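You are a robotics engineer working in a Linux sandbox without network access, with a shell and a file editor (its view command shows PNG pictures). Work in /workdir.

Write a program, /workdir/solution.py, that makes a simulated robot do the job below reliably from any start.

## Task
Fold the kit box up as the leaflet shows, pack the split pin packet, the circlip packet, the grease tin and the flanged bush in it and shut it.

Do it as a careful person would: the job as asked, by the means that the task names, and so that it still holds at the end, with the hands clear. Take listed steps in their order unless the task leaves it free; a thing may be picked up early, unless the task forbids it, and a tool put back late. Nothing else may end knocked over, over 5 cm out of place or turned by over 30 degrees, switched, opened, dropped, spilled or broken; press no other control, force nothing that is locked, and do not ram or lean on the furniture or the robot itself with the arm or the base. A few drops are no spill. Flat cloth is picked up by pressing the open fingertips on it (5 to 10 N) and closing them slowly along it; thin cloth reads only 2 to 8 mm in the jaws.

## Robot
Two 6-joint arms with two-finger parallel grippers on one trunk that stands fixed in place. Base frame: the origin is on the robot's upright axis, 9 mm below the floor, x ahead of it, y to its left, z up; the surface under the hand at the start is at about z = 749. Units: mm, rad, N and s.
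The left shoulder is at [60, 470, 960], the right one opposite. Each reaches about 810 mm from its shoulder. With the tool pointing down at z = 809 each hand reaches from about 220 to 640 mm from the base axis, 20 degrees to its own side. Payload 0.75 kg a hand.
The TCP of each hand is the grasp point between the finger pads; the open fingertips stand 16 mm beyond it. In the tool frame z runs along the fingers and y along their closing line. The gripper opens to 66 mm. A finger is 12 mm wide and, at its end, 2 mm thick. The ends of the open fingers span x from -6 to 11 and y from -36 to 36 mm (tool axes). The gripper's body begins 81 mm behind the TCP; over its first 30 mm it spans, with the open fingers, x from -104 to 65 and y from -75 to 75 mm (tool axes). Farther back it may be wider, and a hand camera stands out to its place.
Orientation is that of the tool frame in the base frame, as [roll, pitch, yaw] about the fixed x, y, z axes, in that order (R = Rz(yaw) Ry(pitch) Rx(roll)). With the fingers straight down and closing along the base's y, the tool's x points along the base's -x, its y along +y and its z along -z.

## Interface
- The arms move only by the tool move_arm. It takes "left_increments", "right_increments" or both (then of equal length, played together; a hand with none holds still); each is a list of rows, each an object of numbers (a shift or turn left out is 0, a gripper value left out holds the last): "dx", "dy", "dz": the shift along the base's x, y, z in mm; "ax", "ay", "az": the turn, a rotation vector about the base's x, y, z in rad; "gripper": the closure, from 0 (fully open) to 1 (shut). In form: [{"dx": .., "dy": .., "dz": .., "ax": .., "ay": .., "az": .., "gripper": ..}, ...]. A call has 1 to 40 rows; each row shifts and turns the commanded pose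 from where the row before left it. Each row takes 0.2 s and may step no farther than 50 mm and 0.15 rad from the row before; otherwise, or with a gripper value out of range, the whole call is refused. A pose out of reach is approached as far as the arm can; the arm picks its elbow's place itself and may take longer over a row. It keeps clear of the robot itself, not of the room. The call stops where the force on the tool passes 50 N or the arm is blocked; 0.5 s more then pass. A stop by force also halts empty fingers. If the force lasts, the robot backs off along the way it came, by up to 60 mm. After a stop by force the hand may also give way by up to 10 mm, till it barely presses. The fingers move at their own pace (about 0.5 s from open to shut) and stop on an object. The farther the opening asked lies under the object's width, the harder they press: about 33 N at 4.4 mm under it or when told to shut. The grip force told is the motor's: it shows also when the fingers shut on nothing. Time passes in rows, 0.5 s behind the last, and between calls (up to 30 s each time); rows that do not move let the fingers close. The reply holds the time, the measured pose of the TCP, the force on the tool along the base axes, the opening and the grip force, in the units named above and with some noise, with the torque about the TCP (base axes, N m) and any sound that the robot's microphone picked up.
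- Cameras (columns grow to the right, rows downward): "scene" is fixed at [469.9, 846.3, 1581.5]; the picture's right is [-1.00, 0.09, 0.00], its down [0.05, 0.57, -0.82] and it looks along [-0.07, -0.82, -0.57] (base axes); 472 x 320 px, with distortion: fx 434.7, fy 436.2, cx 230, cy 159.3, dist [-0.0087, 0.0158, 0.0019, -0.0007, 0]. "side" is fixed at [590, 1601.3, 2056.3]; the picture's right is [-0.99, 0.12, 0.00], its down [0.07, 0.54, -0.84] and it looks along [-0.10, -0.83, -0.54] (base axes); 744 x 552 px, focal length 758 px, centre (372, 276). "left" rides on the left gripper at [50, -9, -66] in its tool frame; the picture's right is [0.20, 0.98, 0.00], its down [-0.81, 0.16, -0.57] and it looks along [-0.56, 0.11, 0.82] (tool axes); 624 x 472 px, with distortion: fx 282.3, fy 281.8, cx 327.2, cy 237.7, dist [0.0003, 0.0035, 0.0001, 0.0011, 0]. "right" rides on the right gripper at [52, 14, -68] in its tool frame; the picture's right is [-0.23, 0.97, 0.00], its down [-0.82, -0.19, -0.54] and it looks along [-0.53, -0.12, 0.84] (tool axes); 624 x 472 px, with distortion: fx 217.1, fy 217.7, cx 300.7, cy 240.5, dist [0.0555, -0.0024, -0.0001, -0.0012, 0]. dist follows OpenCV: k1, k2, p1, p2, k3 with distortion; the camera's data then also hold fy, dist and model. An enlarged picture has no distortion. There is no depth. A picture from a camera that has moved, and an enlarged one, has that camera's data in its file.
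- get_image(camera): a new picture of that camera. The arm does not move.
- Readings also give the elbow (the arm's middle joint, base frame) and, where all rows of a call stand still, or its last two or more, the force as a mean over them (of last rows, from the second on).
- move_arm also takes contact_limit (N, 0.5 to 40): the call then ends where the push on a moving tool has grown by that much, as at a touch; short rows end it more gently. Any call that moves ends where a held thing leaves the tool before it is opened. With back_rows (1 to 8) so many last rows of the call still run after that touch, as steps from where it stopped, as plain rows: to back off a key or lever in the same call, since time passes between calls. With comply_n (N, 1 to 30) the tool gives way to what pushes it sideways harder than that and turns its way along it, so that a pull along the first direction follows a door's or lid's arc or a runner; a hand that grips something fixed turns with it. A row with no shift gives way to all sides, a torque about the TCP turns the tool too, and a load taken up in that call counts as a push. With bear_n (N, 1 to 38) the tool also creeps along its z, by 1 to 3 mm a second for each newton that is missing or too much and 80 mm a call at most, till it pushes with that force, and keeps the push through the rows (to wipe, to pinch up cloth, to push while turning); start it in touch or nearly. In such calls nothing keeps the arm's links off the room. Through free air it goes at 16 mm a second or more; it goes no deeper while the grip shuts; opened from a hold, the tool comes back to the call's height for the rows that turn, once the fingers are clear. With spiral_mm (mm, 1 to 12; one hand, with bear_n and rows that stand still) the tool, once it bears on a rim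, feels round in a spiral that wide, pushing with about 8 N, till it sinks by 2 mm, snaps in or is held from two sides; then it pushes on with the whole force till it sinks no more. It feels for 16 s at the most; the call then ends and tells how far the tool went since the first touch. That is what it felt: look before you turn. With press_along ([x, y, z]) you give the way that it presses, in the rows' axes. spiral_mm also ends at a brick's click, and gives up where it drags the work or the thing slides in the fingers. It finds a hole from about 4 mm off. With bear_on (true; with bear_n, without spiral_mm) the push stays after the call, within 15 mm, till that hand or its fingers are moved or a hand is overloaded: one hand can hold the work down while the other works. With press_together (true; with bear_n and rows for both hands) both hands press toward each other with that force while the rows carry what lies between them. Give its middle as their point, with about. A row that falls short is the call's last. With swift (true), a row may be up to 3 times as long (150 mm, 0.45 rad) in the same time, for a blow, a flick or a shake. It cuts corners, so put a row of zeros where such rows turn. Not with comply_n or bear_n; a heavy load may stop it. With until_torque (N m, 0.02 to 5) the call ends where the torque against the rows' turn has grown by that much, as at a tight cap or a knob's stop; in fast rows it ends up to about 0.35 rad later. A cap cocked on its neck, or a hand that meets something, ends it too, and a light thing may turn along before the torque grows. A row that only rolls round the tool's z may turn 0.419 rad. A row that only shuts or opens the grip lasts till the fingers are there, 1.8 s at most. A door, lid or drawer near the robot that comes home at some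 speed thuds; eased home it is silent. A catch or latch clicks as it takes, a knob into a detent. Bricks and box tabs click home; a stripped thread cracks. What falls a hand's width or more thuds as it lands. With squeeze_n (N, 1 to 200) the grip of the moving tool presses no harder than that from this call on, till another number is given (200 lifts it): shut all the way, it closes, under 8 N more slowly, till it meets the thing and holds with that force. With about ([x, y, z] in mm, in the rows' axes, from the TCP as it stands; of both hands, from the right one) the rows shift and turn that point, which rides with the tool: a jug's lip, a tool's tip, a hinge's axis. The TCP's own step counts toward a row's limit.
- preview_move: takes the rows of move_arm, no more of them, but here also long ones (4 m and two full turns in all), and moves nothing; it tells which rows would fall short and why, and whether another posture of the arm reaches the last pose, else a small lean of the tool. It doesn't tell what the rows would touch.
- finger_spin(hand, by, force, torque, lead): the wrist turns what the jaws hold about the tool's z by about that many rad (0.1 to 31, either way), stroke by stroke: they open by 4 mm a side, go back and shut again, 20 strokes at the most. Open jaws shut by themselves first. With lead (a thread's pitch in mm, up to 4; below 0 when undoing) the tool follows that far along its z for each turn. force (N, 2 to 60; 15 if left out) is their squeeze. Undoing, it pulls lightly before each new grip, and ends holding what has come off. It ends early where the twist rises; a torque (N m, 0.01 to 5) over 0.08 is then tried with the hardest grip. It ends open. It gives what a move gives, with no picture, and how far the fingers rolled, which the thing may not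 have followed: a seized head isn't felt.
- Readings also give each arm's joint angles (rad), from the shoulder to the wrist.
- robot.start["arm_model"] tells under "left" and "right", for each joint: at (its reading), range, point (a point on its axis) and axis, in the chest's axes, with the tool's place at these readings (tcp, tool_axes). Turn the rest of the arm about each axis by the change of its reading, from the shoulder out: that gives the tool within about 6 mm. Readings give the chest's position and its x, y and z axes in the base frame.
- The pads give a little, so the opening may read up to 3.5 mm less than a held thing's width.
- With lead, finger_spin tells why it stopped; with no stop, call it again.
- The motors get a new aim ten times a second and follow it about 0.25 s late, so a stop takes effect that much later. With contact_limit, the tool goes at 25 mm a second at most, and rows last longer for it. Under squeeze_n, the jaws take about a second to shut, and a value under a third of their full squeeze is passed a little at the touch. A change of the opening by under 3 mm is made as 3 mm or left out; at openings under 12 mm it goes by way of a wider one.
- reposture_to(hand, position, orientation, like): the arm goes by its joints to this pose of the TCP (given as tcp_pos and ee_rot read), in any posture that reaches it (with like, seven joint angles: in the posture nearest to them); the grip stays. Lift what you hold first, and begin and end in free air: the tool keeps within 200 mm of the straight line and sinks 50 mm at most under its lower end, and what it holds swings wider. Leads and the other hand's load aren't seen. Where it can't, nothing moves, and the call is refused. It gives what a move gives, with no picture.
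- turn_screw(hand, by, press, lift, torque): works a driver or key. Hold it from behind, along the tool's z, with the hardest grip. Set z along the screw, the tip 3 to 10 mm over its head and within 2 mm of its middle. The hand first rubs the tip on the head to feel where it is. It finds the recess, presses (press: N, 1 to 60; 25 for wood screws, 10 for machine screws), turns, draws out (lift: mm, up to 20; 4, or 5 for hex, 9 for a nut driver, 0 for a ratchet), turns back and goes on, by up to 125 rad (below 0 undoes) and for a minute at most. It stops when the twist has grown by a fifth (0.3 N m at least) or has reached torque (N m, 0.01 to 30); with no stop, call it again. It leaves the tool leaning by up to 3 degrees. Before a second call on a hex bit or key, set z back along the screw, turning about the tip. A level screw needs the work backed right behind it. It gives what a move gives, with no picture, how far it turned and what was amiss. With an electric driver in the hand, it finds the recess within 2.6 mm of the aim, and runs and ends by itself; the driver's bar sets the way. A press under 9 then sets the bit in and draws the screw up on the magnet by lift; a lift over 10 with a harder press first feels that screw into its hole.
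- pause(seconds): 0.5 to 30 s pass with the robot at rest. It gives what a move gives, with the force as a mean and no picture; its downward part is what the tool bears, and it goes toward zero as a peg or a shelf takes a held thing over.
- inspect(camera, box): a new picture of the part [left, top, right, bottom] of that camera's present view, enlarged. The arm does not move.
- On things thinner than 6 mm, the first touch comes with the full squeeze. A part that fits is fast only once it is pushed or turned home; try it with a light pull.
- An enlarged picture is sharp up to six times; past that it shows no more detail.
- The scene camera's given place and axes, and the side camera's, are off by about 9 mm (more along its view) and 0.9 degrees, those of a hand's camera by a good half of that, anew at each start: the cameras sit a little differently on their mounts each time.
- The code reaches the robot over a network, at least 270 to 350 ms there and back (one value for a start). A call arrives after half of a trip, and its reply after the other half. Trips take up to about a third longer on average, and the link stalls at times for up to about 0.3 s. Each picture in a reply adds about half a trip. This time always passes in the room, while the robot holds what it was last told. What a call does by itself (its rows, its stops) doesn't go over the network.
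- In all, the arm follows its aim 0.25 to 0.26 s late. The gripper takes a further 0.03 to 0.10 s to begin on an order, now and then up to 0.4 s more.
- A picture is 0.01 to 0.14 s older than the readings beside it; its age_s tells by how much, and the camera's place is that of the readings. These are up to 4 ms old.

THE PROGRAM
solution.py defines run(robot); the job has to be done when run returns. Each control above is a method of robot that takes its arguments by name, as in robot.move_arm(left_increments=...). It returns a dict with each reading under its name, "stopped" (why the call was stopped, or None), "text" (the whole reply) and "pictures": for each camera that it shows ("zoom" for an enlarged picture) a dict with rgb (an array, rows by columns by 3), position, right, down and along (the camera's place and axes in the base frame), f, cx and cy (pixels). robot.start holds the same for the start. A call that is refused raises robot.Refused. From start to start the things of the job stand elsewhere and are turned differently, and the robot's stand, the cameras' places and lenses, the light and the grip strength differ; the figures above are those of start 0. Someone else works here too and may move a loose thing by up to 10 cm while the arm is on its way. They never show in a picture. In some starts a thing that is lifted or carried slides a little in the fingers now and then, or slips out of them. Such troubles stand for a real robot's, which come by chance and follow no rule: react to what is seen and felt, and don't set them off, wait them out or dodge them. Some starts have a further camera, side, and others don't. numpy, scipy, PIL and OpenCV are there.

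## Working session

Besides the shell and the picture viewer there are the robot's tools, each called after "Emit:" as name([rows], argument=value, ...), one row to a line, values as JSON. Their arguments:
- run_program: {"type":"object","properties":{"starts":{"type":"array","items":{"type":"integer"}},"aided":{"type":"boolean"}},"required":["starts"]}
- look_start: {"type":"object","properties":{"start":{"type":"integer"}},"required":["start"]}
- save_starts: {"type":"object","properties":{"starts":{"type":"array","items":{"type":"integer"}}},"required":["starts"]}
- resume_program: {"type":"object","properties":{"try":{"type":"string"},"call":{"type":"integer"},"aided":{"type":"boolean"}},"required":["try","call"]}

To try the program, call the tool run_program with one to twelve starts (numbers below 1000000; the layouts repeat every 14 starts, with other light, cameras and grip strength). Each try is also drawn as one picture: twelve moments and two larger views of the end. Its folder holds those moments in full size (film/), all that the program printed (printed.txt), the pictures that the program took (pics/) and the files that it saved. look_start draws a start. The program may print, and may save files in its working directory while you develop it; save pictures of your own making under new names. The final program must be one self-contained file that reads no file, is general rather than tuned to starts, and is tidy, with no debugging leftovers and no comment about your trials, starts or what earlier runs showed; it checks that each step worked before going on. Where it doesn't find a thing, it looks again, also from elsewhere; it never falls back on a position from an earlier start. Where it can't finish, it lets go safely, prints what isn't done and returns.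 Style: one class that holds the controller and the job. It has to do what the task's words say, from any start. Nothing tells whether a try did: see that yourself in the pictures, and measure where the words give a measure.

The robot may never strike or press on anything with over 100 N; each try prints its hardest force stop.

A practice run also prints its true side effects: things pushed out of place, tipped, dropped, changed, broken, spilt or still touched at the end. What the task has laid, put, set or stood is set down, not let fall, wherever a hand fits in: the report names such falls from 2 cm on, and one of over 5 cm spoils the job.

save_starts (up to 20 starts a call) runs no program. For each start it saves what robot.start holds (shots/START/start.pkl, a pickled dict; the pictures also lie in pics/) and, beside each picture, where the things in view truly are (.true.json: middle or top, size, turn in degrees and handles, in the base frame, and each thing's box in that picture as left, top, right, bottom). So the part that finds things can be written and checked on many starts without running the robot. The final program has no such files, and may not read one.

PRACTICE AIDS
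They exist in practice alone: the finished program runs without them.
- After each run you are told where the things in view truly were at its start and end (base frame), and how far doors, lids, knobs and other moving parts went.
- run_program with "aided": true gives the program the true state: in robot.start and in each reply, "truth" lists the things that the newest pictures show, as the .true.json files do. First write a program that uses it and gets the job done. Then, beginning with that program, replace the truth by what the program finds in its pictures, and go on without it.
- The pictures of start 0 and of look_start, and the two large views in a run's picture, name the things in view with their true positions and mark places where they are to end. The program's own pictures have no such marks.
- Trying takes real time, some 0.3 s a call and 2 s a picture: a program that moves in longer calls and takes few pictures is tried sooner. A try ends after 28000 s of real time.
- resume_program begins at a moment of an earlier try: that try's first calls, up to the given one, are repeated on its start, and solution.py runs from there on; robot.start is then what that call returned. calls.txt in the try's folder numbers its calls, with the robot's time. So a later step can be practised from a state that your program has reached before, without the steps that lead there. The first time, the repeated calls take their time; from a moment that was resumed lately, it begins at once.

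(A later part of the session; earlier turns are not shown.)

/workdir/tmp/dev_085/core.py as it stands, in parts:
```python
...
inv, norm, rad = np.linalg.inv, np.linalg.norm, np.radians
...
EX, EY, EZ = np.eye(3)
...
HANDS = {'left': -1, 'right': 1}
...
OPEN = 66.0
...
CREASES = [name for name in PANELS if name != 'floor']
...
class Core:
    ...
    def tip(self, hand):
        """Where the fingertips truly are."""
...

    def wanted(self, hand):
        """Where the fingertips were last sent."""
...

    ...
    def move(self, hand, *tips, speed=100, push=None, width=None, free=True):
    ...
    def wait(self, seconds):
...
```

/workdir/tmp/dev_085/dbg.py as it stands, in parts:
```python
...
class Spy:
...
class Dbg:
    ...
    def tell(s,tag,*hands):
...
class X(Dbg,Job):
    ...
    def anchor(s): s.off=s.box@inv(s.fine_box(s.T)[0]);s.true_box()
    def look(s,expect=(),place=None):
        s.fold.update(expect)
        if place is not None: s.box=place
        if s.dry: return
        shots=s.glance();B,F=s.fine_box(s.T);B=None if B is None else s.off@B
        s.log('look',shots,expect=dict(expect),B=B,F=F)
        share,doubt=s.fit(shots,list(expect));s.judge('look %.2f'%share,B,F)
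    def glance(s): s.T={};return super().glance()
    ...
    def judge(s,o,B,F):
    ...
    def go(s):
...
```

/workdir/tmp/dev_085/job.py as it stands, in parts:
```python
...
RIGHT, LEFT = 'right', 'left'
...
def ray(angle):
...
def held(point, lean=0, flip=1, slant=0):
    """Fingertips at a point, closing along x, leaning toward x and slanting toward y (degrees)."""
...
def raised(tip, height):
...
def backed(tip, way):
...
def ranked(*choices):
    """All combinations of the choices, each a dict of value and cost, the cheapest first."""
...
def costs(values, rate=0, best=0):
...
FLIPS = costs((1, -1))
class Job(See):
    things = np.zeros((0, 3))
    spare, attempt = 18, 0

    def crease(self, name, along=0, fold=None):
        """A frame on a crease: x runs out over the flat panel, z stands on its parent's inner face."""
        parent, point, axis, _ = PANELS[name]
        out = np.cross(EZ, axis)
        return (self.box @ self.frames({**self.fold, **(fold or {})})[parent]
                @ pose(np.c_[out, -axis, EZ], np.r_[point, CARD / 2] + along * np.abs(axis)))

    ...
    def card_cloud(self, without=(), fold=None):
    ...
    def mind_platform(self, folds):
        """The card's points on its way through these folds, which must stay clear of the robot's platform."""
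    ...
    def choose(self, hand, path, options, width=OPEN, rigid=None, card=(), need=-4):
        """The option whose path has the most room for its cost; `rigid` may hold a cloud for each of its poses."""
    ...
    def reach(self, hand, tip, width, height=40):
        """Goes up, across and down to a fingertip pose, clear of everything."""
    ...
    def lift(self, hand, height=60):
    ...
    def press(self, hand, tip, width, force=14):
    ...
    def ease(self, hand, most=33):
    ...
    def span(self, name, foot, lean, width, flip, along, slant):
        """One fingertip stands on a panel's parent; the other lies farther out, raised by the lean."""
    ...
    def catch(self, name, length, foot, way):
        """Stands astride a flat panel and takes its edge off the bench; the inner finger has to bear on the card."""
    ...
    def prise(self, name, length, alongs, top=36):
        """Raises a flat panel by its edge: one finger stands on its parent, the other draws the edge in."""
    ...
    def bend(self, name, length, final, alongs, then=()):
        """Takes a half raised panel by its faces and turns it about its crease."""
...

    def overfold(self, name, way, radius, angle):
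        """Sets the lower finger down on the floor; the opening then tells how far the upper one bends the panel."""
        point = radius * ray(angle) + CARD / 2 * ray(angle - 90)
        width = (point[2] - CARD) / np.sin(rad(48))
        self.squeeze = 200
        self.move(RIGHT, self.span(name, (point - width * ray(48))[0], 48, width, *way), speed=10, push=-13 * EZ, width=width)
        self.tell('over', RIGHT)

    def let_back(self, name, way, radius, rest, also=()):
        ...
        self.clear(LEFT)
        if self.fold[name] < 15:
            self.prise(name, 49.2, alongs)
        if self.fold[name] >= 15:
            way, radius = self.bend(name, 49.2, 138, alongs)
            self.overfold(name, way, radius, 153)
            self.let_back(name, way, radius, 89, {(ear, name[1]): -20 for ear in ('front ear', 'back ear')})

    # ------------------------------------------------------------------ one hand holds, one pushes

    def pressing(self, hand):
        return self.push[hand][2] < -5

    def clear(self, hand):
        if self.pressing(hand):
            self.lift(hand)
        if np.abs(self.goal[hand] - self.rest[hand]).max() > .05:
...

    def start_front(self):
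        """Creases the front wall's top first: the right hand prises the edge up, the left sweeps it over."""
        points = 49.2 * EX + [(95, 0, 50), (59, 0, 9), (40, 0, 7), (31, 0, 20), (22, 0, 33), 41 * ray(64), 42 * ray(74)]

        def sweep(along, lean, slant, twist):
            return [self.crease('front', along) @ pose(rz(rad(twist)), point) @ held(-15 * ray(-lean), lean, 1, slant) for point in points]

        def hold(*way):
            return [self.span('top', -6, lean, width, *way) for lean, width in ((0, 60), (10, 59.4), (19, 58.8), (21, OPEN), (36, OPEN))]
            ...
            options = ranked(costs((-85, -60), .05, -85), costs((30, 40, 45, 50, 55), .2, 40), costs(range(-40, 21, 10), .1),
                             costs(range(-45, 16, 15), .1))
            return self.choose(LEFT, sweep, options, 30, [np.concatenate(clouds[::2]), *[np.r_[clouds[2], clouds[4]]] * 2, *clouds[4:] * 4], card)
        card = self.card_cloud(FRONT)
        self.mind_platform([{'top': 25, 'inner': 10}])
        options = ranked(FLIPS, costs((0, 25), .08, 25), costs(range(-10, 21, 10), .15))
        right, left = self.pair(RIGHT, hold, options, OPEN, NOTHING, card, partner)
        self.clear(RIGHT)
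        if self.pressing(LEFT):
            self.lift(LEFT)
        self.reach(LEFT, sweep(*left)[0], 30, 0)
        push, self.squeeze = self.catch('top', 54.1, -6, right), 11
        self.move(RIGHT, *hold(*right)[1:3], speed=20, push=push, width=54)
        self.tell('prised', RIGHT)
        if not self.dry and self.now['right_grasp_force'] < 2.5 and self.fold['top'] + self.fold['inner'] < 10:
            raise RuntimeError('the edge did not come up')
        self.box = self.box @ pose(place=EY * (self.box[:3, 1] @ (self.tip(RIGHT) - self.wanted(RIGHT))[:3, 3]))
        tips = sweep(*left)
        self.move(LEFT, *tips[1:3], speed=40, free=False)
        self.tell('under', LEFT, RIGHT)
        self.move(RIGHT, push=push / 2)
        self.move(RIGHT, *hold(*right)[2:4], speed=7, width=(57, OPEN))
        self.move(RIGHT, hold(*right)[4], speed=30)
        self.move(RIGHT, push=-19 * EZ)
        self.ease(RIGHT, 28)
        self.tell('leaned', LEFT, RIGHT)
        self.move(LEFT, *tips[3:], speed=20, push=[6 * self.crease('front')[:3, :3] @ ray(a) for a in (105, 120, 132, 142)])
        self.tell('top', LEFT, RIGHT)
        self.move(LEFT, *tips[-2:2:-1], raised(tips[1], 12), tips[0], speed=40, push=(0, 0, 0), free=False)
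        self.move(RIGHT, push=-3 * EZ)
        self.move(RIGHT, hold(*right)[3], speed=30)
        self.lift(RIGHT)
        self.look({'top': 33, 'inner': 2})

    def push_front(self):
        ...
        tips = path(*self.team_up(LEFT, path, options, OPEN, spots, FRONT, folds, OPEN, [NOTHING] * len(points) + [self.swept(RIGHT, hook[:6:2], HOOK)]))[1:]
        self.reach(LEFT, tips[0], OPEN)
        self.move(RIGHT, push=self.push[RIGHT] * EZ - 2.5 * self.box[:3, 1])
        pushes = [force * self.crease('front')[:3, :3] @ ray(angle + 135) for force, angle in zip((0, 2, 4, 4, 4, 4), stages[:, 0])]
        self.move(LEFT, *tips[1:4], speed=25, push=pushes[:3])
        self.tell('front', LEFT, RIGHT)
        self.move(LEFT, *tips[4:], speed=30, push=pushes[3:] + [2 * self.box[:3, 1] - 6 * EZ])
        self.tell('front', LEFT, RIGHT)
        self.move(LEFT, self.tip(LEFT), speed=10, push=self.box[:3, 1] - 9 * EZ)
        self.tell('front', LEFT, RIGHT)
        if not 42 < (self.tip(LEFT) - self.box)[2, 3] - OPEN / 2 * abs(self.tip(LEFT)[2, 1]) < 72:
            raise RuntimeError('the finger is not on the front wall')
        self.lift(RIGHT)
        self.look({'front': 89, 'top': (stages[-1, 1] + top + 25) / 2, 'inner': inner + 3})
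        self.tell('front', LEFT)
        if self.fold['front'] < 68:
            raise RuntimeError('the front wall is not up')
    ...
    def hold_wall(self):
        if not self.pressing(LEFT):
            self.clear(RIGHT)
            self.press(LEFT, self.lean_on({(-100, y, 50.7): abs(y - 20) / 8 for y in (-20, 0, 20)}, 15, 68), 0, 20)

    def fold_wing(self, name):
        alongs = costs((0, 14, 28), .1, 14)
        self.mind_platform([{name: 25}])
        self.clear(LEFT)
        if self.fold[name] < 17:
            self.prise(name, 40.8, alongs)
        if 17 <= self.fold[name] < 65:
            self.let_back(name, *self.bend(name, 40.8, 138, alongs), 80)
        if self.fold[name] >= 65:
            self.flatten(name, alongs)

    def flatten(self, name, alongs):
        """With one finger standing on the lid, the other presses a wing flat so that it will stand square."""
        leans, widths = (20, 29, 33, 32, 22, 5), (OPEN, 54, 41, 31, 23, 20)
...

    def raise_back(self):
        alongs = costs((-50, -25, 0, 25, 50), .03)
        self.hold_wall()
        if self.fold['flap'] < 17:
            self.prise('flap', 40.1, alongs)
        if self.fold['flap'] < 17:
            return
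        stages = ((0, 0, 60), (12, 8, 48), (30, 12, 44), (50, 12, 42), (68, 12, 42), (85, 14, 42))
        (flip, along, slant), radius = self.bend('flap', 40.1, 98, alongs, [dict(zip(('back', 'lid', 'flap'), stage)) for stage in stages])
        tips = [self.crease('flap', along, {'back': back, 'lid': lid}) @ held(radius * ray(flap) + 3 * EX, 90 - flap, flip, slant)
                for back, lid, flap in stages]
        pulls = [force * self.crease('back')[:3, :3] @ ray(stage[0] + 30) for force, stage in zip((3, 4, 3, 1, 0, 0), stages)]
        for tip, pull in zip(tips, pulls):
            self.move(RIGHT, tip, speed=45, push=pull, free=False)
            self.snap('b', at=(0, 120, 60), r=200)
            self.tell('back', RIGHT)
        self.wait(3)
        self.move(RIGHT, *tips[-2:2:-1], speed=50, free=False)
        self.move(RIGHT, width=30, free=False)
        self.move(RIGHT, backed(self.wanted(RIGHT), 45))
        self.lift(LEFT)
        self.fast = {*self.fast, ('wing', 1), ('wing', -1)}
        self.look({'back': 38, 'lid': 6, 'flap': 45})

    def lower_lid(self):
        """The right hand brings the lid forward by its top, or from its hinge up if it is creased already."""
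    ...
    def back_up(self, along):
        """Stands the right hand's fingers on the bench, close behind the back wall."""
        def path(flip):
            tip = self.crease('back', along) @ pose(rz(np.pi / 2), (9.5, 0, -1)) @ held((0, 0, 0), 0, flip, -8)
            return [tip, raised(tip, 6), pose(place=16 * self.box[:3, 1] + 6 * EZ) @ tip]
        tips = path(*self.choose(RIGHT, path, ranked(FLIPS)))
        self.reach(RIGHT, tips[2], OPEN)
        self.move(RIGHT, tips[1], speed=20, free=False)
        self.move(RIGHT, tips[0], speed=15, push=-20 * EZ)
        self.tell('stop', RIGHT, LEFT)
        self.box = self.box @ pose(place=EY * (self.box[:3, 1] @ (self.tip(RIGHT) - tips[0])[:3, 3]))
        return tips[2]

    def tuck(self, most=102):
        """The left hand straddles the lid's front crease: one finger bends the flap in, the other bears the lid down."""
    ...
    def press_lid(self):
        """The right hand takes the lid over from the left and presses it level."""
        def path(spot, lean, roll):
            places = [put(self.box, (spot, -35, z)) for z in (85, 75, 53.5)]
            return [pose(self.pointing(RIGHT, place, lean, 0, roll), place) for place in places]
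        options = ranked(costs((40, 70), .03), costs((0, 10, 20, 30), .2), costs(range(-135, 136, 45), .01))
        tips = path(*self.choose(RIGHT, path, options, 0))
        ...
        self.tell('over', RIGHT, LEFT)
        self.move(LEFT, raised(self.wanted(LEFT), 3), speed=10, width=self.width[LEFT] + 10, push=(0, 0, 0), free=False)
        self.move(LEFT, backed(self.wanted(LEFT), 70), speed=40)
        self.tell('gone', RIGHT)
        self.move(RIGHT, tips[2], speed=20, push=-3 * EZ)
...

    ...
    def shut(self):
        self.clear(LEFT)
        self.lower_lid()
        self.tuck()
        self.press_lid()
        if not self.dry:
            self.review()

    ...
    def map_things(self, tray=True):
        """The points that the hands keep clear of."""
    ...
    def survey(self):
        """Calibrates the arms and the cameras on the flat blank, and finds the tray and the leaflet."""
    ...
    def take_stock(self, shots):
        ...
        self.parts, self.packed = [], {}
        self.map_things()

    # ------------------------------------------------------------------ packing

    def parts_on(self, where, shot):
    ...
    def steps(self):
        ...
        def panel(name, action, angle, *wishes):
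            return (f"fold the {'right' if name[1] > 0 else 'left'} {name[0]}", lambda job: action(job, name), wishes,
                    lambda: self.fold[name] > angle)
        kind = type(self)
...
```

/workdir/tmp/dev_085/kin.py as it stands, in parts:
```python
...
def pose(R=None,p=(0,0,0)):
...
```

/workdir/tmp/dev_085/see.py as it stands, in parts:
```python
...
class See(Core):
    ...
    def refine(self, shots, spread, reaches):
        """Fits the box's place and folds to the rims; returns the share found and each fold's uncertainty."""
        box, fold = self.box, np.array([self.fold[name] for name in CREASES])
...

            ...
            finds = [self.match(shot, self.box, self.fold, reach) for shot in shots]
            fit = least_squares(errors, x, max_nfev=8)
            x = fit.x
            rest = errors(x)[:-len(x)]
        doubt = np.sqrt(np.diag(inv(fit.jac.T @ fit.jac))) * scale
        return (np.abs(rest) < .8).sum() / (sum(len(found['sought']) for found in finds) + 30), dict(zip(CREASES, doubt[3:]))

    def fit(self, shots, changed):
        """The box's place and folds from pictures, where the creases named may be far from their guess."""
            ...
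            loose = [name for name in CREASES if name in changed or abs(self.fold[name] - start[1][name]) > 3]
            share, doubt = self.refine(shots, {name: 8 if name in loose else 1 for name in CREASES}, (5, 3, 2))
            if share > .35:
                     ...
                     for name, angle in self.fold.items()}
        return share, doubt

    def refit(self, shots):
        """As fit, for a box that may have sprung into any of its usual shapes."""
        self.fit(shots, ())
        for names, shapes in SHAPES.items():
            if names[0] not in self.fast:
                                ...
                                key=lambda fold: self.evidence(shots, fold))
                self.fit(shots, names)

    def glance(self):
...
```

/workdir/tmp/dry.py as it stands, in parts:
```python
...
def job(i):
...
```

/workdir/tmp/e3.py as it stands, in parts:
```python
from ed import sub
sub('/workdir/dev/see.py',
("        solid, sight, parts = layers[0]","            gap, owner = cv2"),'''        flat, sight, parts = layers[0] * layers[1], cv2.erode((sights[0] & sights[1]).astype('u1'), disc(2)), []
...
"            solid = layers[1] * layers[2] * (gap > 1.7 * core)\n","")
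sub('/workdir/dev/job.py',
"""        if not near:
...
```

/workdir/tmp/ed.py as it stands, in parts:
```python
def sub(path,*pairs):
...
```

```bash
cd /workdir; cat tmp/ed.py; cat > tmp/e1.py <<'E'
from ed import sub
J='/workdir/dev/job.py'
sub(J,("    def overfold(self","    # ------------------------------------------------------------------ one hand holds"),'''    def let_back(self, name, way, radius):
        flip, along, slant = way
        tips = [self.crease(name, along) @ held(radius * ray(now), 90 - now, flip, slant) for now in np.linspace(132, 78, 5)]
        self.wait(4)
        self.move(RIGHT, *tips, speed=25, free=False)
        self.move(RIGHT, width=30, free=False)
        self.move(RIGHT, backed(self.wanted(RIGHT), 45))
        self.look({name: 78})

    def overfold(self, name, alongs, foot, stages, seconds):
        """One finger stands on a panel's parent, the other bends the panel so far that it will spring back to square."""
        widths = [width for _, width in stages]

        def path(*way):
            return [self.span(name, foot, *stage, *way) for stage in stages]
        tips = path(*self.choose(RIGHT, path, ranked(FLIPS, alongs, costs(range(-20, 21, 10), .2)), 20, card=self.card_cloud([name])))
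        self.squeeze = 200
        self.press(RIGHT, tips[0], OPEN, 16)
        self.tell('stood', RIGHT)
        self.move(RIGHT, *tips, speed=10, width=widths)
        self.wait(seconds)
        self.tell('flat', RIGHT)
        self.move(RIGHT, *tips[::-1], speed=20, width=widths[::-1], push=-8 * EZ)
        self.lift(RIGHT, 70)

    def fold_side(self, name):
        """Stands a side up; its ears give way outward meanwhile."""
        alongs = costs((-45, -20, 0, 20, 45), .05)
        self.mind_platform([{name: 25}, {name: 138}])
        self.clear(LEFT)
        if self.fold[name] < 15:
            self.prise(name, 49.2, alongs)
        if 15 <= self.fold[name] < 67:
            self.let_back(name, *self.bend(name, 49.2, 138, alongs))
        if self.fold[name] >= 67:
            self.overfold(name, alongs, -40, ((16, OPEN), (29, 55), (35, 43), (36, 32), (35, 23)), 4)
            self.squared = {*self.squared, name}
            self.look({name: 88, ('front ear', name[1]): -15, ('back ear', name[1]): -15})

''',
("        if 17 <= self.fold[name] < 65:","    def raise_back"),'''        if 17 <= self.fold[name] < 65:
            self.let_back(name, *self.bend(name, 40.8, 138, alongs))
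        if self.fold[name] >= 65:
            self.overfold(name, alongs, -46, ((20, OPEN), (29, 54), (33, 41), (32, 31), (22, 23), (5, 20)), .5)
            self.look({name: 99})

''',
'''        if self.pressing(LEFT):
            self.lift(LEFT)
        self.reach(LEFT, sweep(*left)[0], 30, 0)
''','''        if self.pressing(LEFT):
            self.lift(LEFT)
        self.reach(LEFT, sweep(*left)[0], 30, 0)
        #A
''',
("        #A\n","        self.move(LEFT, *tips[3:], speed=20, push=[6"),'''        if self.fold['top'] > 15:
            self.press(RIGHT, hold(*right)[4], OPEN, 16)
        else:
            push, self.squeeze = self.catch('top', 54.1, -6, right), 11
            self.move(RIGHT, *hold(*right)[1:3], speed=20, push=push, width=54)
            self.tell('prised', RIGHT)
            if not self.dry and self.now['right_grasp_force'] < 2.5 and self.fold['top'] + self.fold['inner'] < 10:
                raise RuntimeError('the edge did not come up')
            self.follow(hold(*right)[2])
            self.move(LEFT, *sweep(*left)[1:3], speed=40, free=False)
            self.tell('under', LEFT, RIGHT)
            self.move(RIGHT, push=push / 2)
            self.move(RIGHT, *hold(*right)[2:4], speed=7, width=(57, OPEN), push=push / 2 * EZ)
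            self.move(RIGHT, hold(*right)[4], speed=30)
        self.move(RIGHT, push=-19 * EZ - self.box[:3, 1])
        self.ease(RIGHT, 28)
        self.tell('leaned', LEFT, RIGHT)
        self.follow(hold(*right)[4])
        tips = sweep(*left)
        self.move(LEFT, *tips[1 + (self.fold['top'] <= 15):3], speed=40, free=False)
''',
"    def start_front(self):",'''    def follow(self, tip):
        """Takes the box to have slid back or forth as far as the right hand stands off this pose."""
        self.box = self.box @ pose(place=EY * (self.box[:3, 1] @ (self.tip(RIGHT) - tip)[:3, 3]))

    def start_front(self):''',
"        self.box = self.box @ pose(place=EY * (self.box[:3, 1] @ (self.tip(RIGHT) - tips[0])[:3, 3]))\n","        self.follow(tips[0])\n",
"for y in (-20, 0, 20)}, 15, 68), 0, 20)","for y in (-20, 0, 20)}, 27, 68), 0, 18)",
'''        self.move(LEFT, raised(self.wanted(LEFT), 3), speed=10, width=self.width[LEFT] + 10, push=(0, 0, 0), free=False)
        self.move(LEFT, backed(self.wanted(LEFT), 70), speed=40)
''','''        if self.push[LEFT].any():
            self.move(LEFT, raised(self.wanted(LEFT), 3), speed=10, width=self.width[LEFT] + 10, push=(0, 0, 0), free=False)
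            self.move(LEFT, backed(self.wanted(LEFT), 70), speed=40)
''',
'''        self.lower_lid()
        self.tuck()
''','''        if self.fold['back'] + self.fold['lid'] < 163:
            self.lower_lid()
            self.tuck()
''',
"    spare, attempt = 18, 0","    spare, attempt, squared = 18, 0, ()",
"lambda: self.fold[name] > angle)","lambda: self.fold[name] > angle and (name[0] != 'side' or name in self.squared))",
'''        self.map_things()
        self.look()
        for hand in HANDS:''','''        self.map_things()
        with contextlib.suppress(RuntimeError):
            self.look()
        for hand in HANDS:''',
)
S='/workdir/dev/see.py'
sub(S,'''        if not self.dry:
            self.fit(self.glance(), list(expect))''','''        if not self.dry and self.fit(self.glance(), list(expect)) < .18:
            raise RuntimeError('the box is not where it should be')''',
"        return share, doubt\n","        return share\n",
"share, doubt = self.refine(","share = self.refine(",
"        doubt = np.sqrt(np.diag(inv(fit.jac.T @ fit.jac))) * scale\n","",
", dict(zip(CREASES, doubt[3:]))","",
"returns the share found and each fold's uncertainty.","returns the share of them that was found.",
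'''            fit = least_squares(errors, x, max_nfev=8)
            x = fit.x
''','''            x = least_squares(errors, x, max_nfev=8).x
''',
'''        self.fit(shots, ())
        for names''','''        share = self.fit(shots, ())
        for names''',
'''                self.fit(shots, names)
''','''                share = self.fit(shots, names)
        if share < .2:
            raise RuntimeError('the box is not to be made out')
''')
sub('/workdir/dev/dbg.py',"share,doubt=s.fit(shots,list(expect));s.judge('look %.2f'%share,B,F)","share=s.fit(shots,list(expect));s.judge('look %.2f'%share,B,F)\n        if share<.18: raise RuntimeError('the box is not where it should be')")
E
cd tmp; python e1.py; grep -n "doubt\|flatten" ../dev/*.py *.py | head; timeout 550 python dry.py 1 10 13 | tail -30
```

```text
def sub(path,*pairs):
    t=open(path).read()
    for a,b in zip(pairs[::2],pairs[1::2]):
        if isinstance(a,tuple):
            i=t.index(a[0]);j=t.index(a[1],i+1);t=t[:i]+b+t[j:]
        else:
            assert t.count(a)==1,(t.count(a),a);t=t.replace(a,b)
    open(path,'w').write(t)
e1.py:111:"        return share, doubt\n","        return share\n",
e1.py:112:"share, doubt = self.refine(","share = self.refine(",
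e1.py:113:"        doubt = np.sqrt(np.diag(inv(fit.jac.T @ fit.jac))) * scale\n","",
e1.py:114:", dict(zip(CREASES, doubt[3:]))","",
e1.py:128:sub('/workdir/dev/dbg.py',"share,doubt=s.fit(shots,list(expect));s.judge('look %.2f'%share,B,F)","share=s.fit(shots,list(expect));s.judge('look %.2f'%share,B,F)\n        if share<.18: raise RuntimeError('the box is not where it should be')")
ev.py:13:    s,d=prep(f);t=time.time();g=dict(s.fold);share,doubt=s.fit(d['shots'],list(d['expect']));t=time.time()-t
ev.py:15:    return f,share,e,{k:(s.fold[k],v,g[k],k in d['expect'],doubt[k]) for k,v in d['F'].items()},t
final.py:841:        doubt = np.sqrt(np.diag(inv(fit.jac.T @ fit.jac))) * scale
final.py:842:        return (np.abs(rest) < .8).sum() / (sum(len(found['sought']) for found in finds) + 30), dict(zip(CREASES, doubt[3:]))
final.py:864:            share, doubt = self.refine(shots, {name: 8 if name in loose else 1 for name in CREASES}, (5, 3, 2))
1 (300,-205,-140): ->(350,-284,-100)[1] rs17 ls16 ->(386,-236,-120)[1] rbe17 lbe17 rfe11 ->(374,-236,-135)[2] lfe4 cfw4 lfw7 rw14 lw12 ->(326,-200,-135)[1] rbw12 pp18r pp9r pp7r pp8r sl11 51s
10 (372,-288,-97): rs18 ls18 ->(386,-236,-120)[1] rbe16 lbe18 rfe8 ->(374,-248,-135)[6] lfe3 ->(374,-272,-140)[4] cfw7 ->(374,-236,-140)[6] lfw2 rw12 lw12 ->(350,-188,-135)[1] rbw10 pp18r pp13r pp6r ->(350,-212,-135)[2] pp8r sl11 159s
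13 (362,-285,-101): rs17 ls17 ->(374,-236,-95)[3] rbe3 ->(386,-236,-95)[4] lbe2 ->(386,-248,-100)[2] rfe5 ->(374,-308,-140)[5] lfe9 cfw1 ->(386,-260,-115)[2] lfw5 ->(302,-236,-120)[4] rw10 lw10 rbw10 pp18r pp18r pp5r pp6r ->(302,-236,-145)[2] sl8 142s
```

```bash
cd /workdir/tmp; cat > e1.py <<'E'
from ed import sub
J='/workdir/dev/job.py'
sub(J,"            self.press(RIGHT, hold(*right)[4], OPEN, 16)\n","            self.press(RIGHT, hold(*right)[4], OPEN, 16)\n            self.move(LEFT, sweep(*left)[1], speed=40, free=False)\n",
"self.move(LEFT, *tips[1 + (self.fold['top'] <= 15):3], speed=40, free=False)","self.move(LEFT, tips[2], speed=40, free=False)",
"self.move(LEFT, self.tip(LEFT), speed=10, push=self.box[:3, 1] - 9 * EZ)","self.move(LEFT, pose(place=-self.box[:3, 1]) @ self.tip(LEFT), speed=10, push=self.box[:3, 1] - 9 * EZ)")
E
python e1.py; cd ..; cat > tmp/drv_dev.py <<'E'
import sys,os;sys.path[:0]=['/workdir/dev']
from dbg import *
@guarded
def run(robot):
    s=X(Spy(robot));s.most=5
    if int(os.getcwd().split('start')[-1])%4==1: s.fixed.pop('side',0)
    s.survey(); s.anchor(); s.go()
E
cp tmp/drv_dev.py solution.py
```

```text
(no output)
```

Emit:
run_program(starts=[167,197,199,201,203,205,206,207,208,210], aided=true)

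```text
start 167: the program ran to its end; ended at 1720 s after 744 calls; force stops 0; side effects: none; picture: runs/087_start167/film.png
truly, at the start (base frame, mm): kit box middle [362.0, -285.0, 732.0], turned -101.0 degrees; split pin packet middle [444.0, 26.0, 744.0], turned -66.0 degrees; kit box inside top [364.0, -285.0, 733.0], turned -101.0 degrees; circlip packet middle [462.0, -73.0, 743.0], turned 149.0 degrees; grease tin middle [371.0, 33.0, 743.0], turned -152.0 degrees; flanged bush middle [349.0, -57.0, 743.0], turned -143.0 degrees; service kit tray middle [405.0, -4.0, 737.0], turned -95.0 degrees; kit box left front ear middle [292.0, -142.0, 732.0], turned to -0.0 degrees (shut 90.0, open 0.0); kit box left side middle [387.0, -161.0, 732.0], turned to 0.0 degrees (shut 90.0, open 0.0); kit box back wall middle [457.0, -304.0, 732.0], turned to -0.0 degrees (shut 90.0, open 0.0); kit box right back ear middle [431.0, -427.0, 732.0], turned to 0.0 degrees (shut 90.0, open 0.0); kit box right side middle [337.0, -408.0, 732.0], turned to 0.0 degrees (shut 90.0, open 0.0); kit box lid middle [546.0, -322.0, 732.0], turned to 0.0 degrees (shut 90.0, open 0.0); kit box front wall middle [268.0, -265.0, 732.0], turned to -0.0 degrees (shut 90.0, open 0.0); kit box left back ear middle [481.0, -180.0, 732.0], turned to 0.0 degrees (shut 90.0, open 0.0); kit box right lid wing middle [526.0, -436.0, 732.0], turned to 0.0 degrees (shut 90.0, open 0.0)
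truly, at the end (base frame, mm): kit box middle [322.0, -235.0, 732.0], turned -131.0 degrees; split pin packet middle [364.0, -199.0, 743.0], turned -40.0 degrees; kit box inside top [323.0, -236.0, 733.0], turned -131.0 degrees; circlip packet middle [288.0, -277.0, 742.0], turned -47.0 degrees; grease tin middle [307.0, -221.0, 742.0], turned -51.0 degrees; kit box right back ear middle [325.0, -336.0, 756.0], turned to 89.4 degrees (shut 90.0, open 0.0); kit box lid middle [327.0, -239.0, 781.0], turned to 92.2 degrees (shut 90.0, open 0.0); kit box right lid wing middle [263.0, -308.0, 763.0], turned to 98.7 degrees (shut 90.0, open 0.0); kit box back wall middle [377.0, -283.0, 756.0], turned to 87.4 degrees (shut 90.0, open 0.0); kit box right side middle [255.0, -311.0, 756.0], turned to 89.4 degrees (shut 90.0, open 0.0); kit box wall top middle [271.0, -190.0, 781.0], turned to 91.2 degrees (shut 90.0, open 0.0); kit box right front ear middle [223.0, -244.0, 756.0], turned to 89.6 degrees (shut 90.0, open 0.0); kit box lid flap middle [277.0, -195.0, 761.0], turned to 87.4 degrees (shut 90.0, open 0.0); kit box inner wall middle [273.0, -192.0, 756.0], turned to 88.0 degrees (shut 90.0, open 0.0); kit box left lid wing middle [387.0, -167.0, 763.0], turned to 100.1 degrees (shut 90.0, open 0.0); kit box front wall middle [268.0, -187.0, 756.0], turned to 89.4 degrees (shut 90.0, open 0.0)
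truly, parts that move: kit box left front ear turns from 90 (shut) to 0 (open) degrees: -0 at the start, -9.2 to 135.8 on the way, 89.6 at the end; kit box left side turns from 90 (shut) to 0 (open) degrees: 0 at the start, 0 to 141.1 on the way, 89.4 at the end; kit box back wall turns from 90 (shut) to 0 (open) degrees: -0 at the start, -0.5 to 90.5 on the way, 87.4 at the end; kit box right back ear turns from 90 (shut) to 0 (open) degrees: 0 at the start, -14.8 to 136.6 on the way, 89.4 at the end; kit box right side turns from 90 (shut) to 0 (open) degrees: 0 at the start, 0 to 141.7 on the way, 89.4 at the end; kit box lid turns from 90 (shut) to 0 (open) degrees: 0 at the start, -1.1 to 92.2 on the way, 92.2 at the end; kit box front wall turns from 90 (shut) to 0 (open) degrees: -0 at the start, -0.2 to 92 on the way, 89.4 at the end; kit box left back ear turns from 90 (shut) to 0 (open) degrees: 0 at the start, -9.4 to 139.1 on the way, 89.4 at the end
DONE {'Rbe': 89, 'lid': 92, 'Rw': 99, 'back': 87, 'Rs': 89, 'Lbe': 89, 'top': 91, 'Rfe': 90, 'flap': 87, 'inner': 88}

start 197: the program ran to its end; ended at 1561 s after 677 calls; force stops 0; side effects: none; picture: runs/087_start197/film.png
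truly, at the start (base frame, mm): kit box middle [300.0, -205.0, 748.0], turned -140.0 degrees; split pin packet middle [506.0, 13.0, 759.0], turned 25.0 degrees; kit box inside top [301.0, -207.0, 749.0], turned -140.0 degrees; circlip packet middle [454.0, -49.0, 759.0], turned 122.0 degrees; grease tin middle [459.0, 66.0, 759.0], turned -58.0 degrees; flanged bush middle [370.0, 21.0, 758.0], turned 106.0 degrees; kit box left front ear middle [334.0, -50.0, 748.0], turned to -0.0 degrees (shut 90.0, open 0.0); service kit tray middle [453.0, 21.0, 753.0], turned -146.0 degrees; kit box back wall middle [362.0, -279.0, 748.0], turned to -0.0 degrees (shut 90.0, open 0.0); kit box lid middle [420.0, -349.0, 748.0], turned to 0.0 degrees (shut 90.0, open 0.0); kit box left lid wing middle [511.0, -277.0, 748.0], turned to 0.0 degrees (shut 90.0, open 0.0); kit box right lid wing middle [334.0, -425.0, 748.0], turned to 0.0 degrees (shut 90.0, open 0.0); kit box left back ear middle [458.0, -198.0, 748.0], turned to 0.0 degrees (shut 90.0, open 0.0); kit box right back ear middle [265.0, -360.0, 748.0], turned to 0.0 degrees (shut 90.0, open 0.0); kit box left side middle [397.0, -124.0, 748.0], turned to 0.0 degrees (shut 90.0, open 0.0); kit box lid flap middle [476.0, -415.0, 748.0], turned to 0.0 degrees (shut 90.0, open 0.0)
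truly, at the end (base frame, mm): kit box middle [322.0, -208.0, 748.0], turned -132.0 degrees; split pin packet middle [291.0, -256.0, 758.0], turned 145.0 degrees; kit box inside top [323.0, -209.0, 749.0], turned -132.0 degrees; circlip packet middle [366.0, -180.0, 759.0], turned 131.0 degrees; grease tin middle [305.0, -197.0, 758.0], turned 46.0 degrees; flanged bush middle [348.0, -233.0, 758.0], turned 41.0 degrees; kit box right back ear middle [323.0, -309.0, 772.0], turned to 89.4 degrees (shut 90.0, open 0.0); kit box right lid wing middle [261.0, -281.0, 779.0], turned to 96.4 degrees (shut 90.0, open 0.0); kit box lid middle [327.0, -213.0, 797.0], turned to 92.0 degrees (shut 90.0, open 0.0); kit box back wall middle [376.0, -256.0, 772.0], turned to 87.4 degrees (shut 90.0, open 0.0); kit box right side middle [254.0, -284.0, 772.0], turned to 89.4 degrees (shut 90.0, open 0.0); kit box left back ear middle [422.0, -198.0, 772.0], turned to 89.4 degrees (shut 90.0, open 0.0); kit box wall top middle [270.0, -162.0, 797.0], turned to 92.2 degrees (shut 90.0, open 0.0); kit box lid flap middle [277.0, -168.0, 778.0], turned to 87.6 degrees (shut 90.0, open 0.0); kit box inner wall middle [273.0, -165.0, 772.0], turned to 87.0 degrees (shut 90.0, open 0.0); kit box left lid wing middle [387.0, -141.0, 779.0], turned to 100.2 degrees (shut 90.0, open 0.0)
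truly, parts that move: kit box left front ear turns from 90 (shut) to 0 (open) degrees: -0 at the start, -21.8 to 135.2 on the way, 89.6 at the end; kit box back wall turns from 90 (shut) to 0 (open) degrees: -0 at the start, -1.1 to 90.5 on the way, 87.4 at the end; kit box lid turns from 90 (shut) to 0 (open) degrees: 0 at the start, -1 to 92 on the way, 92 at the end; kit box left lid wing turns from 90 (shut) to 0 (open) degrees: 0 at the start, 0 to 172 on the way, 100.2 at the end; kit box right lid wing turns from 90 (shut) to 0 (open) degrees: 0 at the start, 0 to 172 on the way, 96.4 at the end; kit box left back ear turns from 90 (shut) to 0 (open) degrees: 0 at the start, -21.8 to 137.6 on the way, 89.4 at the end; kit box right back ear turns from 90 (shut) to 0 (open) degrees: 0 at the start, -10.7 to 138 on the way, 89.4 at the end; kit box left side turns from 90 (shut) to 0 (open) degrees: 0 at the start, -0.2 to 144 on the way, 89.4 at the end
DONE {'Rbe': 89, 'Rw': 96, 'lid': 92, 'back': 87, 'Rs': 89, 'Lbe': 89, 'top': 92, 'Rfe': 90, 'flap': 88, 'inner': 87}

start 199: the program ran to its end; ended at 1687 s after 752 calls; force stops 0; side effects: none; picture: runs/087_start199/film.png
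truly, at the start (base frame, mm): kit box middle [308.0, -150.0, 736.0], turned -95.0 degrees; split pin packet middle [407.0, 177.0, 747.0], turned 70.0 degrees; kit box inside top [309.0, -150.0, 737.0], turned -95.0 degrees; circlip packet middle [417.0, 73.0, 747.0], turned -16.0 degrees; grease tin middle [333.0, 55.0, 747.0], turned -41.0 degrees; flanged bush middle [296.0, 137.0, 747.0], turned 53.0 degrees; kit box back wall middle [404.0, -158.0, 736.0], turned to -0.0 degrees (shut 90.0, open 0.0); kit box left back ear middle [413.0, -32.0, 736.0], turned to 0.0 degrees (shut 90.0, open 0.0); kit box lid middle [494.0, -165.0, 736.0], turned to -0.0 degrees (shut 90.0, open 0.0); kit box left side middle [318.0, -24.0, 736.0], turned to 0.0 degrees (shut 90.0, open 0.0); kit box left lid wing middle [507.0, -50.0, 736.0], turned to 0.0 degrees (shut 90.0, open 0.0); kit box right back ear middle [393.0, -283.0, 736.0], turned to 0.0 degrees (shut 90.0, open 0.0); service kit tray middle [354.0, 123.0, 741.0], turned -80.0 degrees; kit box right side middle [297.0, -276.0, 736.0], turned to 0.0 degrees (shut 90.0, open 0.0); kit box right lid wing middle [488.0, -281.0, 736.0], turned to 0.0 degrees (shut 90.0, open 0.0); kit box front wall middle [212.0, -142.0, 736.0], turned to -0.0 degrees (shut 90.0, open 0.0)
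truly, at the end (base frame, mm): kit box middle [348.0, -108.0, 736.0], turned -146.0 degrees; split pin packet middle [306.0, -142.0, 746.0], turned -56.0 degrees; kit box inside top [349.0, -109.0, 737.0], turned -146.0 degrees; circlip packet middle [396.0, -80.0, 746.0], turned -57.0 degrees; grease tin middle [333.0, -90.0, 746.0], turned 29.0 degrees; flanged bush middle [373.0, -145.0, 746.0], turned -87.0 degrees; kit box right back ear middle [325.0, -206.0, 761.0], turned to 89.4 degrees (shut 90.0, open 0.0); kit box back wall middle [389.0, -168.0, 760.0], turned to 87.5 degrees (shut 90.0, open 0.0); kit box right lid wing middle [272.0, -164.0, 766.0], turned to 98.5 degrees (shut 90.0, open 0.0); kit box right side middle [264.0, -165.0, 760.0], turned to 89.3 degrees (shut 90.0, open 0.0); kit box lid middle [352.0, -114.0, 784.0], turned to 92.8 degrees (shut 90.0, open 0.0); kit box left back ear middle [448.0, -124.0, 761.0], turned to 89.4 degrees (shut 90.0, open 0.0); kit box right front ear middle [250.0, -92.0, 761.0], turned to 89.6 degrees (shut 90.0, open 0.0); kit box wall top middle [310.0, -51.0, 785.0], turned to 87.3 degrees (shut 90.0, open 0.0); kit box lid flap middle [315.0, -58.0, 764.0], turned to 86.8 degrees (shut 90.0, open 0.0); kit box left lid wing middle [429.0, -59.0, 766.0], turned to 99.3 degrees (shut 90.0, open 0.0)
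truly, parts that move: kit box back wall turns from 90 (shut) to 0 (open) degrees: -0 at the start, -0.4 to 90.5 on the way, 87.5 at the end; kit box left back ear turns from 90 (shut) to 0 (open) degrees: 0 at the start, -14.1 to 137.6 on the way, 89.4 at the end; kit box lid turns from 90 (shut) to 0 (open) degrees: -0 at the start, -0.9 to 92.8 on the way, 92.8 at the end; kit box left side turns from 90 (shut) to 0 (open) degrees: 0 at the start, 0 to 141.3 on the way, 89.3 at the end; kit box left lid wing turns from 90 (shut) to 0 (open) degrees: 0 at the start, 0 to 172 on the way, 99.3 at the end; kit box right back ear turns from 90 (shut) to 0 (open) degrees: 0 at the start, -11 to 137.9 on the way, 89.4 at the end; kit box right side turns from 90 (shut) to 0 (open) degrees: 0 at the start, 0 to 139.9 on the way, 89.3 at the end; kit box right lid wing turns from 90 (shut) to 0 (open) degrees: 0 at the start, 0 to 172 on the way, 98.5 at the end
DONE {'Rbe': 89, 'back': 88, 'Rw': 98, 'Rs': 89, 'lid': 93, 'Lbe': 89, 'Rfe': 90, 'top': 87, 'flap': 87, 'Lw': 99}

start 201: the program ran to its end; ended at 1609 s after 716 calls; force stops 0; side effects: none; picture: runs/087_start201/film.png
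truly, at the start (base frame, mm): kit box middle [402.0, -78.0, 745.0], turned -121.0 degrees; split pin packet middle [548.0, 155.0, 755.0], turned -171.0 degrees; kit box inside top [403.0, -78.0, 746.0], turned -121.0 degrees; circlip packet middle [515.0, 91.0, 755.0], turned -79.0 degrees; grease tin middle [466.0, 187.0, 755.0], turned -158.0 degrees; flanged bush middle [432.0, 129.0, 756.0], turned -48.0 degrees; kit box front wall middle [319.0, -28.0, 745.0], turned to -0.0 degrees (shut 90.0, open 0.0); kit box wall top middle [295.0, -13.0, 745.0], turned to -0.0 degrees (shut 90.0, open 0.0); kit box inner wall middle [272.0, 1.0, 745.0], turned to -0.0 degrees (shut 90.0, open 0.0); kit box left front ear middle [384.0, 81.0, 745.0], turned to -0.0 degrees (shut 90.0, open 0.0); kit box right front ear middle [253.0, -135.0, 745.0], turned to -0.0 degrees (shut 90.0, open 0.0); kit box right side middle [336.0, -185.0, 745.0], turned to 0.0 degrees (shut 90.0, open 0.0); service kit tray middle [492.0, 156.0, 750.0], turned -121.0 degrees; kit box left side middle [467.0, 30.0, 745.0], turned to 0.0 degrees (shut 90.0, open 0.0); kit box back wall middle [484.0, -128.0, 745.0], turned to -0.0 degrees (shut 90.0, open 0.0); kit box right back ear middle [418.0, -235.0, 745.0], turned to 0.0 degrees (shut 90.0, open 0.0)
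truly, at the end (base frame, mm): kit box middle [307.0, -115.0, 745.0], turned -159.0 degrees; split pin packet middle [260.0, -139.0, 755.0], turned 105.0 degrees; kit box inside top [308.0, -116.0, 746.0], turned -159.0 degrees; circlip packet middle [358.0, -100.0, 755.0], turned -63.0 degrees; grease tin middle [317.0, -144.0, 755.0], turned 57.0 degrees; flanged bush middle [299.0, -94.0, 756.0], turned 6.0 degrees; kit box right back ear middle [263.0, -206.0, 770.0], turned to 89.4 degrees (shut 90.0, open 0.0); kit box back wall middle [334.0, -183.0, 769.0], turned to 87.4 degrees (shut 90.0, open 0.0); kit box left back ear middle [401.0, -151.0, 770.0], turned to 89.4 degrees (shut 90.0, open 0.0); kit box lid middle [310.0, -121.0, 794.0], turned to 92.1 degrees (shut 90.0, open 0.0); kit box right lid wing middle [221.0, -153.0, 776.0], turned to 98.7 degrees (shut 90.0, open 0.0); service kit tray middle [492.0, 156.0, 750.0], turned -121.0 degrees; kit box right side middle [212.0, -152.0, 769.0], turned to 89.2 degrees (shut 90.0, open 0.0); kit box left lid wing middle [396.0, -84.0, 776.0], turned to 100.2 degrees (shut 90.0, open 0.0); kit box leaflet middle [681.0, -495.0, 876.0], turned -123.0 degrees; kit box left side middle [402.0, -78.0, 769.0], turned to 89.2 degrees (shut 90.0, open 0.0)
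truly, parts that move: kit box front wall turns from 90 (shut) to 0 (open) degrees: -0 at the start, -0.9 to 92.4 on the way, 89.4 at the end; kit box wall top turns from 90 (shut) to 0 (open) degrees: -0 at the start, -0.1 to 97.4 on the way, 88 at the end; kit box inner wall turns from 90 (shut) to 0 (open) degrees: -0 at the start, -0 to 117.6 on the way, 91.1 at the end; kit box left front ear turns from 90 (shut) to 0 (open) degrees: -0 at the start, -18.2 to 133.6 on the way, 89.6 at the end; kit box right front ear turns from 90 (shut) to 0 (open) degrees: -0 at the start, -11.4 to 136.7 on the way, 89.6 at the end; kit box right side turns from 90 (shut) to 0 (open) degrees: 0 at the start, 0 to 140 on the way, 89.2 at the end; kit box left side turns from 90 (shut) to 0 (open) degrees: 0 at the start, 0 to 142.7 on the way, 89.2 at the end; kit box back wall turns from 90 (shut) to 0 (open) degrees: -0 at the start, -0.5 to 90.4 on the way, 87.4 at the end
DONE {'Rbe': 89, 'back': 87, 'Lbe': 89, 'lid': 92, 'Rw': 99, 'Rs': 89, 'Lw': 100, 'Ls': 89}

start 203: the program ran to its end; ended at 1566 s after 664 calls; force stops 3, the hardest at 66 N; side effects: none; picture: runs/087_start203/film.png
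truly, at the start (base frame, mm): kit box middle [355.0, -266.0, 735.0], turned -106.0 degrees; split pin packet middle [442.0, 47.0, 747.0], turned -49.0 degrees; kit box inside top [356.0, -266.0, 736.0], turned -106.0 degrees; circlip packet middle [422.0, -54.0, 746.0], turned -52.0 degrees; grease tin middle [350.0, 63.0, 746.0], turned 75.0 degrees; flanged bush middle [318.0, -21.0, 747.0], turned -143.0 degrees; service kit tray middle [393.0, 4.0, 740.0], turned -103.0 degrees; kit box back wall middle [447.0, -292.0, 735.0], turned to -0.0 degrees (shut 90.0, open 0.0); kit box left front ear middle [295.0, -118.0, 735.0], turned to -0.0 degrees (shut 90.0, open 0.0); kit box right side middle [320.0, -387.0, 735.0], turned to 0.0 degrees (shut 90.0, open 0.0); kit box right back ear middle [412.0, -413.0, 735.0], turned to 0.0 degrees (shut 90.0, open 0.0); kit box left side middle [389.0, -144.0, 735.0], turned to 0.0 degrees (shut 90.0, open 0.0); kit box front wall middle [262.0, -240.0, 735.0], turned to -0.0 degrees (shut 90.0, open 0.0); kit box right front ear middle [227.0, -360.0, 735.0], turned to -0.0 degrees (shut 90.0, open 0.0); kit box wall top middle [235.0, -232.0, 735.0], turned to -0.0 degrees (shut 90.0, open 0.0); kit box lid middle [535.0, -317.0, 735.0], turned to 0.0 degrees (shut 90.0, open 0.0)
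truly, at the end (base frame, mm): kit box middle [319.0, -218.0, 735.0], turned -167.0 degrees; split pin packet middle [442.0, 47.0, 747.0], turned -49.0 degrees; kit box inside top [319.0, -220.0, 737.0], turned -167.0 degrees; circlip packet middle [422.0, -54.0, 746.0], turned -52.0 degrees; grease tin middle [350.0, 63.0, 746.0], turned 75.0 degrees; flanged bush middle [318.0, -21.0, 747.0], turned -143.0 degrees; kit box right back ear middle [261.0, -307.0, 761.0], turned to 78.6 degrees (shut 90.0, open 0.0); kit box inner wall middle [303.0, -147.0, 786.0], turned to 63.0 degrees (shut 90.0, open 0.0); kit box right side middle [218.0, -241.0, 760.0], turned to 86.2 degrees (shut 90.0, open 0.0); kit box left back ear middle [409.0, -273.0, 761.0], turned to 79.2 degrees (shut 90.0, open 0.0); kit box back wall middle [340.0, -312.0, 735.0], turned to -0.0 degrees (shut 90.0, open 0.0); kit box wall top middle [297.0, -123.0, 779.0], turned to 51.6 degrees (shut 90.0, open 0.0); kit box right front ear middle [231.0, -166.0, 761.0], turned to 85.2 degrees (shut 90.0, open 0.0); kit box left side middle [419.0, -195.0, 760.0], turned to 86.2 degrees (shut 90.0, open 0.0); kit box lid middle [360.0, -401.0, 735.0], turned to 0.0 degrees (shut 90.0, open 0.0); kit box front wall middle [300.0, -135.0, 756.0], turned to 56.4 degrees (shut 90.0, open 0.0)
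truly, parts that move: kit box back wall turns from 90 (shut) to 0 (open) degrees: -0 at the start, -0.4 to 0.3 on the way, -0 at the end; kit box left front ear turns from 90 (shut) to 0 (open) degrees: -0 at the start, -17.4 to 136.4 on the way, 85.2 at the end; kit box right side turns from 90 (shut) to 0 (open) degrees: 0 at the start, 0 to 142.1 on the way, 86.2 at the end; kit box right back ear turns from 90 (shut) to 0 (open) degrees: 0 at the start, -16.4 to 137 on the way, 78.6 at the end; kit box left side turns from 90 (shut) to 0 (open) degrees: 0 at the start, 0 to 142.4 on the way, 86.2 at the end; kit box front wall turns from 90 (shut) to 0 (open) degrees: -0 at the start, -0.2 to 98.1 on the way, 56.4 at the end; kit box right front ear turns from 90 (shut) to 0 (open) degrees: -0 at the start, -16.4 to 144.7 on the way, 85.2 at the end; kit box wall top turns from 90 (shut) to 0 (open) degrees: -0 at the start, -0.1 to 92.5 on the way, 51.6 at the end
lock the front wall: a move was stopped in row 5 (right hand): the force on the tool passed its limit at 60 N
lock the front wall: a move was stopped in row 4 (right hand): the force on the tool passed its limit at 66 N
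lock the front wall: the tabs did not click
ERROR SystemError('enough') [('run', 7), ('go', 129), ('work', 1198), ('begin', 127)]

start 205: the program ran to its end; ended at 2255 s after 1000 calls; force stops 0; side effects: none; picture: runs/087_start205/film.png
truly, at the start (base frame, mm): kit box middle [357.0, -153.0, 744.0], turned -129.0 degrees; split pin packet middle [605.0, 50.0, 756.0], turned 35.0 degrees; kit box inside top [358.0, -154.0, 746.0], turned -129.0 degrees; circlip packet middle [527.0, -5.0, 756.0], turned -157.0 degrees; grease tin middle [524.0, 129.0, 755.0], turned -94.0 degrees; flanged bush middle [470.0, 72.0, 756.0], turned -56.0 degrees; kit box front wall middle [282.0, -92.0, 744.0], turned to -0.0 degrees (shut 90.0, open 0.0); kit box left front ear middle [360.0, 7.0, 744.0], turned to -0.0 degrees (shut 90.0, open 0.0); kit box wall top middle [260.0, -74.0, 744.0], turned to -0.0 degrees (shut 90.0, open 0.0); kit box right side middle [277.0, -251.0, 744.0], turned to 0.0 degrees (shut 90.0, open 0.0); kit box right front ear middle [202.0, -189.0, 744.0], turned to -0.0 degrees (shut 90.0, open 0.0); kit box inner wall middle [239.0, -57.0, 744.0], turned to -0.0 degrees (shut 90.0, open 0.0); kit box back wall middle [432.0, -213.0, 744.0], turned to -0.0 degrees (shut 90.0, open 0.0); kit box left side middle [436.0, -55.0, 744.0], turned to 0.0 degrees (shut 90.0, open 0.0); kit box right back ear middle [352.0, -311.0, 744.0], turned to 0.0 degrees (shut 90.0, open 0.0); kit box left back ear middle [510.0, -115.0, 744.0], turned to 0.0 degrees (shut 90.0, open 0.0)
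truly, at the end (base frame, mm): kit box middle [320.0, -136.0, 744.0], turned -152.0 degrees; split pin packet middle [266.0, -156.0, 755.0], turned -71.0 degrees; kit box inside top [321.0, -138.0, 746.0], turned -152.0 degrees; circlip packet middle [374.0, -136.0, 755.0], turned -69.0 degrees; grease tin middle [314.0, -107.0, 755.0], turned -95.0 degrees; flanged bush middle [319.0, -151.0, 755.0], turned 12.0 degrees; kit box right back ear middle [287.0, -232.0, 769.0], turned to 89.4 degrees (shut 90.0, open 0.0); kit box back wall middle [354.0, -201.0, 769.0], turned to 87.4 degrees (shut 90.0, open 0.0); kit box lid middle [324.0, -143.0, 794.0], turned to 92.2 degrees (shut 90.0, open 0.0); kit box leaflet middle [511.0, -610.0, 875.0], turned -144.0 degrees; kit box right lid wing middle [239.0, -184.0, 775.0], turned to 98.6 degrees (shut 90.0, open 0.0); kit box left back ear middle [418.0, -162.0, 769.0], turned to 89.4 degrees (shut 90.0, open 0.0); kit box right side middle [230.0, -184.0, 769.0], turned to 89.2 degrees (shut 90.0, open 0.0); kit box left lid wing middle [405.0, -96.0, 775.0], turned to 99.3 degrees (shut 90.0, open 0.0); kit box wall top middle [288.0, -76.0, 793.0], turned to 87.6 degrees (shut 90.0, open 0.0); kit box left side middle [411.0, -89.0, 769.0], turned to 89.2 degrees (shut 90.0, open 0.0)
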